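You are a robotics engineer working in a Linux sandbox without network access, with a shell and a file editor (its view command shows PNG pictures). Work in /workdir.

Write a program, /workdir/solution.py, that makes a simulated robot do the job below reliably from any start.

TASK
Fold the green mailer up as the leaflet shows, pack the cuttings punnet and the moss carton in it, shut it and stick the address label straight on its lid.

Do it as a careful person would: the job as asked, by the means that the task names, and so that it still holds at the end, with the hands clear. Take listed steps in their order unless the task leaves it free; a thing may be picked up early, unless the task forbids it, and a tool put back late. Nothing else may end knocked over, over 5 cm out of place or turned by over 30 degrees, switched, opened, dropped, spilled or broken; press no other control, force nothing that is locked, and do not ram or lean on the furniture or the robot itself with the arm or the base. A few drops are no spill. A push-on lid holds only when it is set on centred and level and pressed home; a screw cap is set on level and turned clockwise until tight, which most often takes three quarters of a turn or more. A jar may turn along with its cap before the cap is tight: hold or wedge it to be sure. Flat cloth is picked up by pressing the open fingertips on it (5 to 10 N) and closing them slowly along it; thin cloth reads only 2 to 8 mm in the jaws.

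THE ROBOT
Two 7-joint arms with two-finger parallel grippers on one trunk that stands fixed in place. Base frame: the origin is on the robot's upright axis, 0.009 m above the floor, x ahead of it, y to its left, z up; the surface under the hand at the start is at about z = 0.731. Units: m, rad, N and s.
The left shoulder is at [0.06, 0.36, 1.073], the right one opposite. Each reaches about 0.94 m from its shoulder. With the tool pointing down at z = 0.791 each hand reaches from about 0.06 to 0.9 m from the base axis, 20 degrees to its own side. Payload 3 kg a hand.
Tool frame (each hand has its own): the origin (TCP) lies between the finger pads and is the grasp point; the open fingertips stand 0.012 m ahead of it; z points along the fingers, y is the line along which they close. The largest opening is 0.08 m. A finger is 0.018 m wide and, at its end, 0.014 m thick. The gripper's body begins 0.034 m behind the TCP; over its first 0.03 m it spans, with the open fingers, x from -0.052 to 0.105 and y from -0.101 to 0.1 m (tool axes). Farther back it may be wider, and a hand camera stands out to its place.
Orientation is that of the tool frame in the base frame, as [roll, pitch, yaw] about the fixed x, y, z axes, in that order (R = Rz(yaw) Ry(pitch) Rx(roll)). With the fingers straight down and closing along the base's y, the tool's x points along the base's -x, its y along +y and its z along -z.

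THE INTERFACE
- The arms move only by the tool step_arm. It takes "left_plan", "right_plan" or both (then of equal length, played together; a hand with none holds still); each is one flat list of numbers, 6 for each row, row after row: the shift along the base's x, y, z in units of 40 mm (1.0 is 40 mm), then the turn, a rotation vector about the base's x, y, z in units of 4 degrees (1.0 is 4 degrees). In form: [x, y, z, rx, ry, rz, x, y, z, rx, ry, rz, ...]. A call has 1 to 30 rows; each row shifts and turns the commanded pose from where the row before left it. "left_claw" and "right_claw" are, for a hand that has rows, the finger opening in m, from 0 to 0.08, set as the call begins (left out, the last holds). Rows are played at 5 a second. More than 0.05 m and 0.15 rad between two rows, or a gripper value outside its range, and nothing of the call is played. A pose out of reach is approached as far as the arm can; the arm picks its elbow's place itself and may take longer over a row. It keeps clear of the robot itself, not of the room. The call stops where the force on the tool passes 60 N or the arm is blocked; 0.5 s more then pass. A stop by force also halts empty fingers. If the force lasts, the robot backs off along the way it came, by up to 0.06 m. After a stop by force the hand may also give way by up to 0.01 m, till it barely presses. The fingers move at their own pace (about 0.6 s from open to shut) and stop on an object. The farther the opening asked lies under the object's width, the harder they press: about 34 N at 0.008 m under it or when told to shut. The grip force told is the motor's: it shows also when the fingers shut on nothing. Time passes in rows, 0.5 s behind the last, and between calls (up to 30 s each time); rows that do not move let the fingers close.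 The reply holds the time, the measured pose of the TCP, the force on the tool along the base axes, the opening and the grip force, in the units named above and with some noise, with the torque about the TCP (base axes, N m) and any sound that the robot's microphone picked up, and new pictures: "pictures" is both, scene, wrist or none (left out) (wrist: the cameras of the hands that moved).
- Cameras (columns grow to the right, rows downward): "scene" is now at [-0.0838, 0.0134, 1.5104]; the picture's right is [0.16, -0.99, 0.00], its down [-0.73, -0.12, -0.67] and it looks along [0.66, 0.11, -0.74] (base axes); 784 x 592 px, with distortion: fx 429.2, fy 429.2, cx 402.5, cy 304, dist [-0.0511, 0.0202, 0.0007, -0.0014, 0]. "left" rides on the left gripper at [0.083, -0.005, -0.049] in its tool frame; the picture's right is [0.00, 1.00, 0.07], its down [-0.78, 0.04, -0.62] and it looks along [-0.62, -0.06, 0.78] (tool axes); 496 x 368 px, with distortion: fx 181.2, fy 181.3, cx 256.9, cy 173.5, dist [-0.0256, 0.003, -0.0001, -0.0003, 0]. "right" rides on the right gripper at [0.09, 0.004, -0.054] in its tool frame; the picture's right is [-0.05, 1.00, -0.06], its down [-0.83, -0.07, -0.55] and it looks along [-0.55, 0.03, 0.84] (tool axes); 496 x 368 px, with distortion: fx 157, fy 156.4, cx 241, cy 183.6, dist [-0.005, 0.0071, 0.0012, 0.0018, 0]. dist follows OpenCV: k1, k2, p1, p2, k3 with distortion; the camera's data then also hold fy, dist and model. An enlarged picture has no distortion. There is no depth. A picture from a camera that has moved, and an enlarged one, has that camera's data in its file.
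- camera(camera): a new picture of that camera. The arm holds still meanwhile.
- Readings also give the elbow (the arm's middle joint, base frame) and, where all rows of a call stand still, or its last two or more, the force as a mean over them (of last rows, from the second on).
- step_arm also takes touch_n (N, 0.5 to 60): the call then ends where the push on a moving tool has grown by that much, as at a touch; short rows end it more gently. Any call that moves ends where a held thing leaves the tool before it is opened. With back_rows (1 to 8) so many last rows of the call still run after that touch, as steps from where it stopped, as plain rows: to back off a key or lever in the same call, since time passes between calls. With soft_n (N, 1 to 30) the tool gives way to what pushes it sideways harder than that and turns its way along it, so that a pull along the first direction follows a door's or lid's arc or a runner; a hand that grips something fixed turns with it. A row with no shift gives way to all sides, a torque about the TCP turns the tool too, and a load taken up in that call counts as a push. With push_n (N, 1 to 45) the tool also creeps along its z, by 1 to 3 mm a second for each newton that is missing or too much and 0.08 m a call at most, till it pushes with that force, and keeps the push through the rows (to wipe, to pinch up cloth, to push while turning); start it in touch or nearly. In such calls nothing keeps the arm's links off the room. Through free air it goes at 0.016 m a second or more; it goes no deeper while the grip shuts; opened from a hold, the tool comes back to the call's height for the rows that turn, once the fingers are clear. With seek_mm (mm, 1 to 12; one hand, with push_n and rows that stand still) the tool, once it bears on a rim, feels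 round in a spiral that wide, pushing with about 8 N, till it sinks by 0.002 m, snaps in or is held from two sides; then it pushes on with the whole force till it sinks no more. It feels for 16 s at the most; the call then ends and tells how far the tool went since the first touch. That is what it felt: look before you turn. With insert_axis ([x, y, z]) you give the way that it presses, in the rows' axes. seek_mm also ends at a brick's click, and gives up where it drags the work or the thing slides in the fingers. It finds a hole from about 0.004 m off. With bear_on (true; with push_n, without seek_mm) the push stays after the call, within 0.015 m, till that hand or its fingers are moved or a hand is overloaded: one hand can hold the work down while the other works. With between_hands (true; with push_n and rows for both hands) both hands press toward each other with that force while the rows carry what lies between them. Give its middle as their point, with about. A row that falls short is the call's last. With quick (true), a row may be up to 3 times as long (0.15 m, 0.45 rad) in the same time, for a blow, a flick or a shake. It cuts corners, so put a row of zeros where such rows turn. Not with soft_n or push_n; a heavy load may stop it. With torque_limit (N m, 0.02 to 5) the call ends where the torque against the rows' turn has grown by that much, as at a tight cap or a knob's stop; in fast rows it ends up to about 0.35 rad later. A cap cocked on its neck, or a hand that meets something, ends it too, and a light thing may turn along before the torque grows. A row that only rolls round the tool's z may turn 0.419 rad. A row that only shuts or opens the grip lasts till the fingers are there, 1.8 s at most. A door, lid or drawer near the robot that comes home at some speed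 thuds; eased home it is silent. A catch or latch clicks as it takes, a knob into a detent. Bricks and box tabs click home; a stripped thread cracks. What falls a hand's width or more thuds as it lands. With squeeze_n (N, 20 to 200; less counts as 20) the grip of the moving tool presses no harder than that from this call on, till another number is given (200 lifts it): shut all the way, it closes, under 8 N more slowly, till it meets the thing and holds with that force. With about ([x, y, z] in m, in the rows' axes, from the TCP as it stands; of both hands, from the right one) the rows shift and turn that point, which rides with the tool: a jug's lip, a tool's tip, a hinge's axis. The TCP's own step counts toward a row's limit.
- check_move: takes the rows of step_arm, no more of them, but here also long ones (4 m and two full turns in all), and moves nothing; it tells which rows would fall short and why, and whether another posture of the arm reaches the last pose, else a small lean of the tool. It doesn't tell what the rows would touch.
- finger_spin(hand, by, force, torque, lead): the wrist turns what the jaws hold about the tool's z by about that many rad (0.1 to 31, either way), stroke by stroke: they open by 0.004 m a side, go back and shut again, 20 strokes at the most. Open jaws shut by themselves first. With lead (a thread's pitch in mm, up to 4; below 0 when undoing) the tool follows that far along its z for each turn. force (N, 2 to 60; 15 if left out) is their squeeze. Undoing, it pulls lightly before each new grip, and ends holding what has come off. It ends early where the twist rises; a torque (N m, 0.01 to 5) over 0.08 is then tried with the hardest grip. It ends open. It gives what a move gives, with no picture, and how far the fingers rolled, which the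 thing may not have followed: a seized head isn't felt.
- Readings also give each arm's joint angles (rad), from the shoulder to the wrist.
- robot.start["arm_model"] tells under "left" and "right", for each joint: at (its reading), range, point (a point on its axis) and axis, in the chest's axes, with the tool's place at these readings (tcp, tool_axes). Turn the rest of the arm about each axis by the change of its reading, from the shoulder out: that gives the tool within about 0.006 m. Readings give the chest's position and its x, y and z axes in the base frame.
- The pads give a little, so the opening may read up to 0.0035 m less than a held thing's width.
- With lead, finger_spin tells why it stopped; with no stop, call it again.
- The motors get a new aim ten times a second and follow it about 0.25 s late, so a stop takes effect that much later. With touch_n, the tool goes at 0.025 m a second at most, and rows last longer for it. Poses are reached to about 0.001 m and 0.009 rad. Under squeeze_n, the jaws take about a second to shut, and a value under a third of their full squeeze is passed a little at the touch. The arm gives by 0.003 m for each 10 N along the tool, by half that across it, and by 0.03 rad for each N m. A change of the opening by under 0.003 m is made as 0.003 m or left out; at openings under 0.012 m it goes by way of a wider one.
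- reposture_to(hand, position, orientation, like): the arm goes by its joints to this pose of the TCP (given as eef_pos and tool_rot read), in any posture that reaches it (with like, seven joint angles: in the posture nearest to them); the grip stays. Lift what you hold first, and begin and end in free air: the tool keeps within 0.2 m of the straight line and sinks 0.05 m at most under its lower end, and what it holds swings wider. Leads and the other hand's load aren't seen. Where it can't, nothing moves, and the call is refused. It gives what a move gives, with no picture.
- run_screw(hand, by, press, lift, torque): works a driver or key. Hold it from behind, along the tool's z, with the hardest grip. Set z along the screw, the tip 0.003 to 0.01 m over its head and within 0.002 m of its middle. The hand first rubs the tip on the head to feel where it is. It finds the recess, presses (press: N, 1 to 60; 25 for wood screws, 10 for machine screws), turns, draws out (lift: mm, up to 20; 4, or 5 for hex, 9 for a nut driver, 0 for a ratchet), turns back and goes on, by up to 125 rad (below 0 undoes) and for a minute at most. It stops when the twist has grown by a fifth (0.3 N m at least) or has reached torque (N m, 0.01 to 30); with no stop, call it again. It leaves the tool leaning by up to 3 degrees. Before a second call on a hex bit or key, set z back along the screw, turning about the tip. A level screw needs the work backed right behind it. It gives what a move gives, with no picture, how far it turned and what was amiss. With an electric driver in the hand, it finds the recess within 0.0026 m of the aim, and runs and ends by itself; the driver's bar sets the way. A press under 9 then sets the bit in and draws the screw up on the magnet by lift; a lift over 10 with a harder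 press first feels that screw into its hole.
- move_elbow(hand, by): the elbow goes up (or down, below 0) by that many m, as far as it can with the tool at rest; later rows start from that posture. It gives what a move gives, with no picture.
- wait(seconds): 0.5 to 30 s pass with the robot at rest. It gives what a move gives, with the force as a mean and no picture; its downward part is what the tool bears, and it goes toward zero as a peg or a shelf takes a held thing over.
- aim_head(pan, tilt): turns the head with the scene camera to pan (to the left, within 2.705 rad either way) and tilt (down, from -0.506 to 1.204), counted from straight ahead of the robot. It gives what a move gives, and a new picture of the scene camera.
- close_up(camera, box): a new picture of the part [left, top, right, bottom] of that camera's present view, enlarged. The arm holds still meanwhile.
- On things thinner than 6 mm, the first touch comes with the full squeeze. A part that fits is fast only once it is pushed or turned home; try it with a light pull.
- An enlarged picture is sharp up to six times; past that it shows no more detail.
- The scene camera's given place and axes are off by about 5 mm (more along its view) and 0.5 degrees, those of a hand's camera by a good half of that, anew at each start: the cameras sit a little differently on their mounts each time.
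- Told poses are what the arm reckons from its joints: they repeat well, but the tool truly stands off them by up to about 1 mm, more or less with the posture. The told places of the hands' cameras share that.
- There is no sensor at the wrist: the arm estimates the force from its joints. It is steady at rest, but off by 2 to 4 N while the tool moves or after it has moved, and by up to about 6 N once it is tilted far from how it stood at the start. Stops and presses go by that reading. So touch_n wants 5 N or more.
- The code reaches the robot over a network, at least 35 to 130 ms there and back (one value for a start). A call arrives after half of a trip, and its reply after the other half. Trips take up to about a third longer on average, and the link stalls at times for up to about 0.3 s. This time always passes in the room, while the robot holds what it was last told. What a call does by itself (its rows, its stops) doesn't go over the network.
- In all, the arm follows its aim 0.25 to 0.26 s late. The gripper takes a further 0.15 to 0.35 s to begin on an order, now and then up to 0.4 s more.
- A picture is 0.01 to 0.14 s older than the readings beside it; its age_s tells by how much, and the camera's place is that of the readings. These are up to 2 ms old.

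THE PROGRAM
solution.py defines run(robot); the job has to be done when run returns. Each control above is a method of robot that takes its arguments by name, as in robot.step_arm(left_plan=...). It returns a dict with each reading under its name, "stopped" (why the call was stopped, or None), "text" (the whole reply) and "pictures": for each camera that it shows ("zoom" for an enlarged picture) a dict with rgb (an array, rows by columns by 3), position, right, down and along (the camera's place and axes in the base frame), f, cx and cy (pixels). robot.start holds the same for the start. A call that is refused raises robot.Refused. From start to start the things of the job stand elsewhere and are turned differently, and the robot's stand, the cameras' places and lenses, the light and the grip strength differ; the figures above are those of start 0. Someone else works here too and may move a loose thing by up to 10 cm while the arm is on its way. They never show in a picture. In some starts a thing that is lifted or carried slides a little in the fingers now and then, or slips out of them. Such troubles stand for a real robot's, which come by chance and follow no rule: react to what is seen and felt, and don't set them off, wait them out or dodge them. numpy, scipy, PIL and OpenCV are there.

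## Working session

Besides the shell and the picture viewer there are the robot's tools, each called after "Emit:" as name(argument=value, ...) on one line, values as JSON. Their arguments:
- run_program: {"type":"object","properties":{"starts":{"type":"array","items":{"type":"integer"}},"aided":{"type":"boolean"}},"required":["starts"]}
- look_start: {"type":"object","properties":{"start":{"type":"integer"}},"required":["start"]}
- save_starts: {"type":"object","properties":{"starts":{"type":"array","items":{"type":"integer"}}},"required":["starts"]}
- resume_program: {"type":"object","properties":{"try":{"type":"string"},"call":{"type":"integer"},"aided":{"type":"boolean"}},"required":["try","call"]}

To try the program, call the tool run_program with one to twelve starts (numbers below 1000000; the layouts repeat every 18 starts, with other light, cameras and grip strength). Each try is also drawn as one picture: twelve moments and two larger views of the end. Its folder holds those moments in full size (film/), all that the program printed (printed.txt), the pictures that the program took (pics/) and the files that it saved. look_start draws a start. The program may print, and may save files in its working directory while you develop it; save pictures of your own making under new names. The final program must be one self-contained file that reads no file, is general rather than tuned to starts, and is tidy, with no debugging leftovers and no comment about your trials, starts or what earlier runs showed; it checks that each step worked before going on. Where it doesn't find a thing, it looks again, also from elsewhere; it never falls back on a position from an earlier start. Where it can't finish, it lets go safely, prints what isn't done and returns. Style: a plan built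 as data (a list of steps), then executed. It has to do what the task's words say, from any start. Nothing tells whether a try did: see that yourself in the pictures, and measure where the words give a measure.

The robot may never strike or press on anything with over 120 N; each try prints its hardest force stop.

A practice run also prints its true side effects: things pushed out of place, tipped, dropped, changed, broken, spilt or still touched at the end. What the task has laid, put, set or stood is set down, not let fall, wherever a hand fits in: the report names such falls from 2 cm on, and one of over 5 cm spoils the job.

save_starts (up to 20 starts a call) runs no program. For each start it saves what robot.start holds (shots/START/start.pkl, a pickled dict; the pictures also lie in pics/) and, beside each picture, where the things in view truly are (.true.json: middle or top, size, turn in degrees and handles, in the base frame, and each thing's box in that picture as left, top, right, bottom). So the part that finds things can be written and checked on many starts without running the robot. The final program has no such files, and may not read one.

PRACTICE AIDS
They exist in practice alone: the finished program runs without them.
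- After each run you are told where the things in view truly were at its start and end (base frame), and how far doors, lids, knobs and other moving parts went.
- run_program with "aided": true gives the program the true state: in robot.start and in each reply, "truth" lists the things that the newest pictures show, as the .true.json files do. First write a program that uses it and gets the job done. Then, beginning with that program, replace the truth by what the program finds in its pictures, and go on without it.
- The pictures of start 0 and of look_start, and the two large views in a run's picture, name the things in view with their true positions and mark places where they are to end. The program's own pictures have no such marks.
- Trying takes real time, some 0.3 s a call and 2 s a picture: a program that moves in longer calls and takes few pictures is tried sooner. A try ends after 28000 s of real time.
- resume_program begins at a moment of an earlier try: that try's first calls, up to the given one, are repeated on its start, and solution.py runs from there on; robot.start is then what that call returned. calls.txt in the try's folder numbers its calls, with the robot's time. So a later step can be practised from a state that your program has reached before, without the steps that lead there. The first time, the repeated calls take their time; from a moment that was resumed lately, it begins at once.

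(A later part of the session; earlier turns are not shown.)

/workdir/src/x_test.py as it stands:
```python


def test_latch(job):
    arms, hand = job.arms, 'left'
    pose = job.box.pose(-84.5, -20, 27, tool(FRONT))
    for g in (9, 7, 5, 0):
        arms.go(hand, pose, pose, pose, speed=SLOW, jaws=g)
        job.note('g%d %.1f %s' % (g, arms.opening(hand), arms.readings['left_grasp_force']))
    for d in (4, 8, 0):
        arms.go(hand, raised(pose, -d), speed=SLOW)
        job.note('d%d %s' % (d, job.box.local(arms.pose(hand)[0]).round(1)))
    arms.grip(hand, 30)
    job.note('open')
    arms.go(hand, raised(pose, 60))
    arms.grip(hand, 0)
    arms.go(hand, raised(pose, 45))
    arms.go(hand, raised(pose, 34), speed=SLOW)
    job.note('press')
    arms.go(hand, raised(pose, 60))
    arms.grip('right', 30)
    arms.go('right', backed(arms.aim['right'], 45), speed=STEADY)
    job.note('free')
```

```bash
cd /workdir && ls && cat build.sh && cat src/a_motion.py
```

```text
build.sh
dev
joints.txt
mont.py
pics
runs
shots
solution.py
src
start0
cd /workdir; cat src/a_motion.py src/c_steps.py src/x_test.py src/dev.py > solution.py
"""Fold the mailer, pack the punnet and the carton in it, shut it and label it.

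Lengths are in mm and angles in degrees; the robot's own units appear only where it is called.
The mailer's frame has its origin under the middle of the base, x to the right and y toward the lid.
A hand's pose is the middle of its fingertips' ends, with the tool's axes.
"""
import re

import cv2
import numpy as np
from scipy import ndimage
from scipy.optimize import least_squares
from scipy.spatial.transform import Rotation

HANDS = ('left', 'right')
SIDE = {'left': -1, 'right': 1}
OTHER = {'left': 'right', 'right': 'left'}
TIP_AHEAD = 12.0
FAST, STEADY, SLOW = 220, 60, 15


class Trouble(Exception):
    """A step did not have the effect that it should have."""


# ---------------------------------------------------------------- geometry

def vec(*values):
    return np.array(values, float)


def unit(v):
    return np.asarray(v, float) / np.linalg.norm(v)


def heading(angle):
    return vec(np.cos(np.radians(angle)), np.sin(np.radians(angle)))


def azimuth(v):
    return np.degrees(np.arctan2(v[1], v[0]))


def wrapped(angle, middle=0, period=360):
    return (angle - middle + period / 2) % period + middle - period / 2


def turn(axis, angle):
    return Rotation.from_euler(axis, angle, degrees=True).as_matrix()


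def spin(vector):
    return Rotation.from_rotvec(vector, degrees=True).as_matrix()


def spin_of(matrix):
    return Rotation.from_matrix(matrix).as_rotvec(degrees=True)


def sweep(first, last, step=6):
    return np.linspace(first, last, int(abs(last - first) / step) + 2)


def tool(camera, lean_x=0, lean_y=0):
    """Axes of a tool that points down, its camera at this azimuth and its wrist leaning toward +x and +y."""
    return turn('x', -lean_y) @ turn('y', lean_x) @ turn('z', camera) @ np.diag([1.0, -1.0, -1.0])


def upright(axes):
    """The same tool with its lean taken out."""
    return Rotation.align_vectors([[0, 0, -1]], [axes[:, 2]])[0].as_matrix() @ axes


def shifted(pose, by):
    return pose[0] + by, pose[1]


def raised(pose, by):
    return shifted(pose, vec(0, 0, by))


def backed(pose, by):
    return shifted(pose, -by * pose[1][:, 2])


class Frame:
    """A level frame."""

    def __init__(self, origin, yaw):
        self.origin, self.yaw = np.array(origin, float), float(yaw)
        self.axes = turn('z', self.yaw)

    def world(self, points):
        return self.origin + np.asarray(points, float) @ self.axes.T

    def local(self, points):
        return (np.asarray(points, float) - self.origin) @ self.axes

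    def pose(self, x, y, z, axes):
        return self.world([x, y, z]), self.axes @ axes


# ---------------------------------------------------------------- the arms

class Arms:
    """Moves the hands through poses and keeps track of where they are aimed."""

    def __init__(self, robot, readings):
        self.robot, self.readings = robot, readings
        self.heard = ''
        self.resync()

    def resync(self):
        self.aim = {hand: self.pose(hand) for hand in HANDS}

    def pose(self, hand):
        axes = Rotation.from_euler('xyz', self.readings[hand + '_tool_rot']).as_matrix()
        return 1000 * vec(*self.readings[hand + '_eef_pos']) + TIP_AHEAD * axes[:, 2], axes

    def force(self, hand):
        return vec(*self.readings[hand + '_force'])

    def opening(self, hand):
        return 1000 * self.readings[hand + '_opening']

    def wait(self, seconds):
        self.readings = self.robot.wait(seconds=seconds)

    def rows(self, paths, speed):
        """Cuts the hands' paths into rows, so that they pass their poses together."""
        poses = {hand: [self.aim[hand]] for hand in paths}
        for i in range(max(map(len, paths.values()))):
            legs = {}
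            for hand, path in paths.items():
                (place, axes), goal = poses[hand][-1], path[min(i, len(path) - 1)]
                legs[hand] = place, axes, goal[0] - place, spin_of(goal[1] @ axes.T)
            count = max(max(np.linalg.norm(shift) / (speed / 5), np.linalg.norm(twist) / 8, 0.1)
                        for _, _, shift, twist in legs.values())
            for part in np.linspace(0, 1, int(np.ceil(count - 1e-6)) + 1)[1:]:
                for hand, (place, axes, shift, twist) in legs.items():
                    poses[hand].append((place + part * shift, spin(part * twist) @ axes))
        return poses

    def move(self, paths, speed=FAST, jaws=None, carrying=False, **options):
        """Plays the paths. Tells whether a touch ended them; any stop also ends the other hand's press."""
        while any(paths.values()):
            poses = self.rows(paths, speed)
            call = {hand + '_claw': opening / 1000 for hand, opening in (jaws or {}).items()}
            for hand in paths:
                part = [backed(pose, TIP_AHEAD) for pose in poses[hand][:31]]
                call[hand + '_plan'] = [float(value) for a, b in zip(part, part[1:])
                                        for value in (*(b[0] - a[0]) / 40, *spin_of(b[1] @ a[1].T) / 4)]
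            self.readings = self.robot.step_arm(**call, **options)
            self.aim.update({hand: poses[hand][:31][-1] for hand in paths})
            stop, text, played = self.readings['stopped'], self.readings['text'], 31
            self.heard += text + '\n'
            if stop:
                self.resync()
                if 'left the tool' in stop and not carrying:
                    row = re.search(r'row (\d+)', stop)
                    played = int(row.group(1)) if row else len(part) - 1
                elif 'touch_n' in options and 'limit' not in stop and 'left the tool' not in stop:
                    return True
                else:
                    raise Trouble(stop)
            short = [hand for hand in paths if hand + ' hand out of reach' in text]
            if short:
                self.aim.update({hand: self.pose(hand) for hand in short})
                raise Trouble('a pose is out of reach for the %s hand' % short[0])
            paths = {hand: poses[hand][played:] for hand in paths}
        return False

    def go(self, hand, *path, speed=FAST, jaws=None, **options):
        return self.move({hand: path}, speed, None if jaws is None else {hand: jaws}, **options)

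    def grip(self, hand, opening, **options):
        self.go(hand, *[self.aim[hand]] * 4, jaws=opening, **options)
        return self.opening(hand)

    def flight(self, hand, goal):
        """A straight path between upright poses on which the wrist rolls the way round that its joint allows."""
        ends = [np.r_[place, wrapped(azimuth(axes[:, 0]), ROLL_MIDDLE[hand])] for place, axes in (self.aim[hand], goal)]
        change = ends[1] - ends[0]
        count = int(max(np.linalg.norm(change[:3]) / 43, abs(change[3]) / 7.9)) + 2
        return [(end[:3], tool(end[3])) for end in np.linspace(*ends, count)[1:]]

    def untwist(self, hand):
        """Brings the elbow back over the line from the shoulder to the hand, if it has wandered off."""
        joints = vec(*self.readings[hand + '_joint angles'])
        if abs(joints[2]) > 0.7 or abs(joints[4]) > 0.7:
            like = [joints[0] + joints[2], 0.2, 0, joints[3], 0, 0.7, joints[6] + joints[4]]
            place, axes = backed(self.aim[hand], TIP_AHEAD)
            self.readings = self.robot.reposture_to(hand=hand, position=(place / 1000).tolist(), like=like,
                                                    orientation=Rotation.from_matrix(axes).as_euler('xyz').tolist())
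            self.aim[hand] = self.pose(hand)

    def touch_down(self, hand, depth):
        """Lowers the hand till it touches something, and gives its pose there."""
        if not self.go(hand, raised(self.aim[hand], -depth), speed=10, touch_n=6):
            raise Trouble('the %s hand felt nothing under it' % hand)
        return self.pose(hand)


ROLL_MIDDLE = {'left': 125, 'right': -100}
```

```bash
cd /workdir && cat src/c_steps.py && cat src/x_test.py && cat src/dev.py
```

```text
# ---------------------------------------------------------------- folding

CARD = 3.0
HALF_DEPTH, HALF_LENGTH, WALL = 51.5, 88.0, 63.0
EAR_HINGE, WING_HINGE, LID, TUCK = 84.5, 76.0, 99.0, 57.5
SIDE_FLAP, FINGER = 130.7, 13.3
FRONT = -90
LEANING_BACK = tool(FRONT, lean_y=38)


def outward(hand):
    """The azimuth of the mailer's end on this hand's side."""
    return 90 - 90 * SIDE[hand]


def park(job, hand, camera=None, jaws=None):
    """Takes the hand up and out to its own side, upright, and rolls it there for what it does next."""
    arms, box = job.arms, job.box
    x, y, z = box.local(arms.aim[hand][0])
    out = box.world([SIDE[hand] * max(SIDE[hand] * x, 250), y, max(z, 150)]), upright(arms.aim[hand][1])
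    arms.go(hand, raised(arms.aim[hand], max(0, 110 - z)), out)
    goal = box.pose(SIDE[hand] * 250, 0, 150, tool(outward(hand) if camera is None else camera))
    arms.go(hand, *arms.flight(hand, goal), jaws=jaws)
    arms.untwist(hand)


def hold_flap(job, hand):
    """Presses the flat side flap on this hand's side onto the table."""
    axes = tool(outward(hand), lean_x=SIDE[hand] * 24)
    park(job, hand, jaws=70)
    touching = job.box.pose(SIDE[hand] * 160, 0, CARD + 3.6, axes)
    job.arms.go(hand, raised(touching, 100), raised(touching, 60))
    job.arms.go(hand, raised(touching, 6), speed=STEADY)
    job.arms.go(hand, raised(touching, -10), speed=SLOW)


def pusher(job, hand, x, corner, way, below, lean, aside):
    """Pose of a shut hand whose side lies against a card's edge (y, z) from the front (-1) or from behind (+1)."""
    camera, half = (0, FINGER) if hand == 'right' else (FRONT, 9)
    out, z = half * heading(-lean) - below * heading(90 - lean)
    return job.box.pose(x, corner[0] + way * out, corner[1] + z, tool(camera, aside, way * lean))


def wall_point(way, angle, reach):
    """The point (y, z) on the outer face of the front (-1) or back (+1) wall that lies this far from its hinge."""
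    return (vec(HALF_DEPTH, CARD / 2) + reach * heading(angle) + CARD / 2 * heading(angle - 90)) * [way, 1]


def drag(job, hand, dx, dy, dyaw=0):
    arms, box = job.arms, job.box
    touching = box.pose(0, 25, CARD, tool(FRONT))
    arms.go(hand, *arms.flight(hand, raised(touching, 120)), raised(touching, 8), jaws=76)
    arms.go(hand, raised(touching, -6), speed=SLOW)
    job.note('pressed')
    arms.go(hand, Frame(box.world([dx, dy, 0]), box.yaw + dyaw).pose(0, 25, CARD - 6, tool(FRONT)), speed=STEADY)
    job.note('dragged')
    arms.go(hand, raised(arms.aim[hand], 30), speed=STEADY)
    job.locate()


def hold_down(job, y):
    """Presses a flat panel onto the table with the left hand, which leans out of the right one's way."""
    touching = job.box.pose(-28, y - 7, CARD + 5.5, LEANING_BACK)
    job.arms.go('left', raised(touching, 40), raised(touching, 6))
    job.arms.go('left', raised(touching, -8), speed=SLOW)


def crease_walls(job):
    """Scoops up the overhanging front edge twice: with the base held down, and with the back wall held down."""
    arms = job.arms
    park(job, 'right', jaws=0)
    park(job, 'left', FRONT, jaws=70)
    for hold, hinge, angle in ((22, HALF_DEPTH, 75), (85, -HALF_DEPTH, 62)):
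        hold_down(job, hold)
        job.locate()
        rest = job.angle('front wall') if hinge < 0 else 0
        edge = wall_point(-1, rest, WALL) * [-1, 1] - [hinge, 0]

        def at(a, overlap):
            corner = ((np.linalg.norm(edge) - overlap) * heading(azimuth(edge) + a) + [hinge, 0]) * [-1, 1]
            return pusher(job, 'right', 62, corner, -1, 15, 15 + corner[1] / 20, 8 if hinge < 0 else 0)

        arms.go('right', raised(at(0, -14), 110), at(0, -14))
        arms.go('right', *[at(a, 5) for a in sweep(0, angle)], speed=STEADY)
        arms.wait(4)
        job.note('up')
        arms.go('right', *[at(a, 5) for a in sweep(angle, 20, 10)], at(15, -20), speed=2 * STEADY)
        arms.go('right', raised(arms.aim['right'], 50))
        arms.go('left', raised(arms.aim['left'], 40), speed=STEADY)
    job.locate()


def raise_wall(job, hand, way):
    """Folds the creased wall well over and holds it there, so that it springs back to nearly upright."""
    arms, length = job.arms, WALL + (LID + TUCK if way > 0 else 0)

    def at(angle, reach, below):
        lean = np.interp(angle, [45, 100], [0, 15]) if way > 0 else np.interp(angle, [45, 100], [15, 0])
        return pusher(job, hand, -20 if way > 0 else 45, wall_point(way, angle, reach - below), way, 0, lean,
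                      np.interp(angle, [45, 100], [0, -20 if way > 0 else 0])) if angle > 90 - lean else \
            pusher(job, hand, -20 if way > 0 else 45, wall_point(way, angle, reach), way, below, lean,
                   np.interp(angle, [45, 100], [0, -20 if way > 0 else 0]))

    park(job, hand, FRONT if way > 0 else 0, jaws=0)
    hold_flap(job, OTHER[hand])
    job.locate()
    rest = job.angle('back wall' if way > 0 else 'front wall')
    if rest < 15:
        raise Trouble('the wall stayed flat')
    beside = at(rest, length + 14, 15)
    arms.go(hand, raised(beside, 90), beside)
    arms.go(hand, *[at(a, length - np.interp(a, [rest, 70], [4, 1]), 15) for a in sweep(rest, 126)], speed=2 * STEADY)
    job.note('over')
    arms.go(hand, at(126, 52, 0), speed=2 * STEADY)
    arms.go(hand, at(132, 52, 0), at(140, 52, 0), at(150, 52, 0), speed=SLOW)
    arms.wait(10)
    job.note('held')
    arms.go(hand, at(126, 52, 0), *[at(a, length, 15) for a in sweep(122, 66, 10)], speed=2 * STEADY)
    arms.go(hand, raised(arms.aim[hand], 60))
    job.locate()


def fold_ears(job, hand):
    """Hooks each ear at this end round with one finger, then holds both well in till their creases settle."""
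    arms, side = job.arms, SIDE[hand]
    axes = tool(outward(hand) + 180, lean_x=side * 55)
    park(job, hand, outward(hand) + 180, jaws=80)

    def at(x, y):
        return job.box.pose(side * x, y, 25, axes)

    arms.go(hand, raised(at(165, 40), 60))
    for way in (1, -1):
        arms.go(hand, at(160, way * 40), jaws=80)
        arms.go(hand, at(120, way * 40), speed=STEADY)
        arms.go(hand, at(118, way * 30), at(113, way * 16), at(102, way * 7), speed=STEADY / 2, jaws=26)
        arms.wait(2)
        job.note('hooked')
        arms.go(hand, at(160, way * 16), speed=2 * STEADY)
    arms.go(hand, at(160, 0), jaws=80)
    arms.go(hand, at(116, 0), speed=STEADY)
    arms.go(hand, at(100, 0), at(60, 0), speed=STEADY / 2, jaws=52)
    arms.wait(10)
    job.note('in')
    arms.go(hand, at(100, 0), speed=STEADY / 2, jaws=30)
    arms.go(hand, at(170, 0))
    job.locate()


def right_back_wall(job):
    """Nudges the back wall forward, since a crease stays where it was last pushed to."""
    arms = job.arms
    park(job, 'left', FRONT, jaws=0)

    def at(angle):
        return pusher(job, 'left', -20, wall_point(1, angle, WALL + LID + TUCK), 1, 20, 0, 0)

    arms.go('left', raised(arms.aim['left'], 110), raised(at(58), 90), at(58))
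    arms.go('left', *map(at, sweep(58, 94)), *map(at, sweep(94, 76)), speed=2 * STEADY)
    arms.go('left', raised(at(76), 60))


def pinch_front(job, hand):
    """Takes the front wall between the fingers, which sets it upright and the mailer square to the hand."""
    arms, side = job.arms, SIDE[hand]
    park(job, hand, jaws=44)
    pose = job.box.pose(side * 40, -HALF_DEPTH, 46, tool(outward(hand), side * 42))
    wide = shifted(pose, job.box.axes @ [0, -8, 0])
    arms.go(hand, raised(backed(wide, 40), 50), backed(wide, 40))
    arms.go(hand, wide, speed=STEADY)
    arms.go(hand, pose, speed=SLOW, jaws=16)
    if not 1 < arms.grip(hand, 0) < 6:
        raise Trouble('the front wall is not between the fingers')
    return pose


def roll_side(job, hand):
    """Raises the side wall at this end and rolls its inner half over the ears till its tab clicks into the base."""
    arms, side, holder = job.arms, SIDE[hand], OTHER[hand]
    park(job, hand, FRONT, jaws=0)
    level = pinch_front(job, holder)
    job.locate()
    box = job.box

    def at(corner, lean, offset, skew=0):
        """The pose in which the point of the fingertips that lies so far inward of their middle is at (x, z)."""
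        x, z = corner + offset * heading(-lean)
        return box.pose(side * x, -20 - skew / 2, z, tool(FRONT - side * skew, side * lean))

    def lifting(angle, overlap):
        lean = np.interp(angle, [0, 30], [10, 20])
        edge = vec(HALF_LENGTH, 0) + (SIDE_FLAP - overlap) * heading(angle)
        corner = edge - np.interp(angle, [0, 90], [14, 20]) * heading(90 - lean)
        return at(np.maximum(corner, [0, 6.5]), lean, FINGER, np.interp(angle, [40, 80], [15, 0]))

    def rolling(angle):
        hinge = vec(HALF_LENGTH, WALL + CARD / 2) + 7 * heading(90 + angle / 2)
        corner = hinge + 37 * heading(90 + angle) + CARD / 2 * heading(angle)
        lean = np.interp(angle, [100, 180], [20, 0])
        gap = (HALF_LENGTH + CARD / 2 - corner[0]) / heading(lean)[0] if angle > 90 else 47
        return at(corner, lean, gap / 2 + np.interp(angle, [20, 70], [FINGER, 0])), gap

    pivot, tilt = box.world([-side * HALF_LENGTH, 0, 0]), spin(box.axes @ [0, -side * 4.5, 0])
    arms.go(holder, (pivot + tilt @ (level[0] - pivot), tilt @ level[1]), speed=SLOW)
    arms.go(hand, raised(lifting(9, -14), 60))
    arms.go(hand, lifting(9, -14), speed=STEADY)
    job.note('tilted')
    arms.go(hand, *[lifting(a, 4) for a in sweep(9, 30)], speed=STEADY)
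    arms.move({hand: [lifting(a, 4) for a in sweep(33, 100)], holder: [level]}, STEADY)
    job.note('up')
    arms.go(hand, rolling(10)[0], jaws=47)
    arms.go(hand, *[rolling(a)[0] for a in sweep(10, 100)], speed=STEADY / 2)
    job.note('level')
    for angle in (120, 135, 150, 160, 170, 180):
        pose, gap = rolling(angle)
        arms.go(hand, pose, pose, speed=STEADY, jaws=gap if angle < 180 else 9)
        job.note(str(angle))
    arms.grip(hand, 30)
    arms.go(hand, raised(arms.aim[hand], 60), speed=2 * STEADY)
    arms.grip(holder, 30)
    arms.go(holder, backed(level, 45), speed=STEADY)
    job.locate()


def test_latch(job):
    arms, hand = job.arms, 'left'
    pose = job.box.pose(-84.5, -20, 27, tool(FRONT))
    for g in (9, 7, 5, 0):
        arms.go(hand, pose, pose, pose, speed=SLOW, jaws=g)
        job.note('g%d %.1f %s' % (g, arms.opening(hand), arms.readings['left_grasp_force']))
    for d in (4, 8, 0):
        arms.go(hand, raised(pose, -d), speed=SLOW)
        job.note('d%d %s' % (d, job.box.local(arms.pose(hand)[0]).round(1)))
    arms.grip(hand, 30)
    job.note('open')
    arms.go(hand, raised(pose, 60))
    arms.grip(hand, 0)
    arms.go(hand, raised(pose, 45))
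    arms.go(hand, raised(pose, 34), speed=SLOW)
    job.note('press')
    arms.go(hand, raised(pose, 60))
    arms.grip('right', 30)
    arms.go('right', backed(arms.aim['right'], 45), speed=STEADY)
    job.note('free')


class Job:
    def __init__(self, robot):
        self.robot = robot
        self.arms = Arms(robot, robot.wait(seconds=0.5))
        self.z, self.was = None, {}
        self.locate()

    def truth(self, label=''):
        T = {t['name'].replace('green mailer ', ''): t for c in CAMS for t in self.robot.camera(camera=c).get('truth', [])}
        m = T.get('green mailer')
        F = [(self.box.axes.T @ self.arms.force(h)).round().astype(int).tolist() for h in HANDS] if self.z else ''
        print('%.0f' % self.arms.readings['time_s'], label, m and (*[round(1000 * c) for c in m['centre']], m['yaw'], m['tilt']), *F,
              ' '.join('%s=%.0f' % (''.join(w[0] for w in k.split()), t['now']) for k, t in sorted(T.items()) if 'now' in t and 'switch' not in k and abs(t['now'] - self.was.get(k, 0)) > 1.5 and not self.was.update({k: t['now']})))
        self.arms.heard = ''
        open('joints.txt', 'a').write('%.0f %s\n' % (self.arms.readings['time_s'], [np.round(self.arms.readings[h + '_joint angles'], 1).tolist() for h in HANDS]))
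        return T

    note = truth

    def angle(self, name):
        return self.T[name]['now']

    def locate(self):
        self.T = self.truth()
        m = self.T['green mailer']
        self.z = self.z or TABLE_Z or 1000 * m['foot_top_z'][0] + 0.6
        self.box = Frame([1000 * m['centre'][0], 1000 * m['centre'][1], self.z], m['yaw'])


TABLE_Z = None
CAMS = ('scene', 'left', 'right')


class Listen:
    def __init__(self, robot):
        self.r = robot

    def __getattr__(self, name):
        f = getattr(self.r, name)
        if name in ('start', 'Refused'):
            return f

        def call(**kw):
            r = f(**kw)
            for l in r.get('text', '').split('\n'):
                if re.search('click|sound|thud|crack|heard|out of reach|stopped', l):
                    print('  >', l[:110])
            return r
        return call


STEPS = [(test_latch,),(park,'left'),(park,'right')]


def run(robot):
    robot = Listen(robot)
    job = Job(robot)
    try:
        for step, *args in STEPS:
            step(job, *args)
    except Trouble as e:
        print('TROUBLE', step.__name__, str(e)[:150]); job.note()
    robot.wait(seconds=0.5)
```

Emit:
resume_program(try="027_start1", call=269, aided=true)

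```text
start 1: the program ran to its end; ended at 445 s after 54 calls; force stops 0; side effects: none; picture: runs/028_start1/film.png
truly, at the start (base frame, m): green mailer middle [0.487, 0.145, 0.736], turned -99.0 degrees; cuttings punnet middle [0.497, -0.423, 0.746], turned -39.0 degrees; green mailer inside top [0.491, 0.144, 0.738], turned -99.0 degrees; moss carton middle [0.371, -0.183, 0.743], turned 68.0 degrees; address label middle [0.491, -0.254, 0.81], turned -81.0 degrees; label feeder middle [0.536, -0.247, 0.772], turned -81.0 degrees; mailer leaflet middle [0.689, -0.357, 0.876], turned -103.0 degrees; light switch rocker middle [0.873, 0.11, 1.188], turned to 7.0 degrees (shut -7.0, open 7.0); green mailer right inner wall middle [0.457, -0.042, 0.736], turned to -0.0 degrees (shut 90.0, open 0.0); green mailer back wall middle [0.57, 0.131, 0.736], turned to -0.0 degrees (shut 90.0, open 0.0); green mailer left back ear middle [0.585, 0.238, 0.736], turned to 0.0 degrees (shut 90.0, open 0.0); green mailer lid middle [0.65, 0.118, 0.736], turned to -0.0 degrees (shut 90.0, open 0.0); green mailer left lid wing middle [0.666, 0.217, 0.736], turned to 0.0 degrees (shut 90.0, open 0.0); green mailer right wall top middle [0.463, -0.008, 0.736], turned to -0.0 degrees (shut 90.0, open 0.0); clear pane middle [0.295, -0.527, 0.793], turned -138.0 degrees; green mailer left outer wall middle [0.507, 0.263, 0.736], turned to -0.0 degrees (shut 90.0, open 0.0)
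truly, at the end (base frame, m): green mailer middle [0.488, 0.147, 0.736], turned -97.0 degrees; cuttings punnet middle [0.497, -0.423, 0.746], turned -39.0 degrees; green mailer inside top [0.492, 0.146, 0.738], turned -97.0 degrees; moss carton middle [0.371, -0.183, 0.743], turned 68.0 degrees; address label middle [0.491, -0.254, 0.81], turned -81.0 degrees; green mailer left lid wing middle [0.554, 0.239, 0.849], turned to 0.1 degrees (shut 90.0, open 0.0); green mailer right lid wing middle [0.53, 0.041, 0.849], turned to -0.7 degrees (shut 90.0, open 0.0); green mailer left wall top middle [0.498, 0.231, 0.799], turned to 92.7 degrees (shut 90.0, open 0.0); green mailer right wall top middle [0.477, 0.062, 0.8], turned to 76.5 degrees (shut 90.0, open 0.0); green mailer left outer wall middle [0.499, 0.235, 0.768], turned to 89.6 degrees (shut 90.0, open 0.0); green mailer right outer wall middle [0.477, 0.059, 0.768], turned to 89.7 degrees (shut 90.0, open 0.0); label feeder middle [0.536, -0.247, 0.772], turned -81.0 degrees; green mailer left back ear middle [0.528, 0.228, 0.767], turned to 89.4 degrees (shut 90.0, open 0.0); green mailer left inner wall middle [0.498, 0.227, 0.768], turned to 86.6 degrees (shut 90.0, open 0.0); green mailer left front ear middle [0.469, 0.235, 0.766], turned to 89.4 degrees (shut 90.0, open 0.0); green mailer right inner wall middle [0.478, 0.066, 0.77], turned to 102.7 degrees (shut 90.0, open 0.0)
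truly, parts that move: light switch rocker turns from -7 (shut) to 7 (open) degrees: 7 at the start, 7 to 7 on the way, 7 at the end; green mailer right inner wall turns from 90 (shut) to 0 (open) degrees: -0 at the start, -0 to 103.4 on the way, 102.7 at the end; green mailer back wall turns from 90 (shut) to 0 (open) degrees: -0 at the start, -0 to 88.4 on the way, 88.4 at the end; green mailer left back ear turns from 90 (shut) to 0 (open) degrees: 0 at the start, 0 to 92.1 on the way, 89.4 at the end; green mailer lid turns from 90 (shut) to 0 (open) degrees: -0 at the start, -0 to 0.4 on the way, 0.4 at the end; green mailer left lid wing turns from 90 (shut) to 0 (open) degrees: 0 at the start, 0 to 0.1 on the way, 0.1 at the end; green mailer right wall top turns from 90 (shut) to 0 (open) degrees: -0 at the start, -0 to 76.5 on the way, 76.5 at the end; green mailer left outer wall turns from 90 (shut) to 0 (open) degrees: -0 at the start, -0 to 90.6 on the way, 89.6 at the end
411  (488, 147, 736, -97.0, 0) bw=86 fw=90 lbe=89 lfe=89 liw=65 low=89 lwt=96 rbe=89 rfe=90 riw=103 row=90 rwt=76
413 g9 16.8 28.1 (489, 147, 736, -97.0, 0) [4, -2, 18] [-4, 5, 1] liw=105 lwt=70
  > heard: click
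415 g7 9.6 10.6 (488, 146, 736, -97.0, 0) [0, -2, 12] [0, 5, 2] bw=88 liw=100 lwt=80
417 g5 9.6 22.0 (488, 146, 736, -97.0, 0) [0, -2, 12] [0, 5, 2] 
418 g0 9.3 36.9 (488, 146, 736, -97.0, 0) [2, -2, 11] [0, 5, 3] 
420 d4 [-84.7 -18.7  29.6] (488, 146, 736, -97.0, 0) [-1, -3, 22] [-1, 6, 2] 
421 d8 [-84.6 -18.6  29.5] (488, 146, 736, -97.0, 0) [-2, -6, 32] [0, 6, 2] 
423 d0 [-84.9 -18.8  29.4] (488, 146, 736, -97.0, 0) [1, -1, 11] [0, 5, 2] 
426 open (488, 146, 736, -97.0, 0) [0, 0, 0] [0, 4, 3] liw=98
431 press (489, 146, 736, -97.0, 0) [1, -4, 17] [1, 5, 3] liw=87 lwt=92
436 free (488, 147, 736, -97.0, 0) [0, 1, -1] [-1, 3, 1]
```

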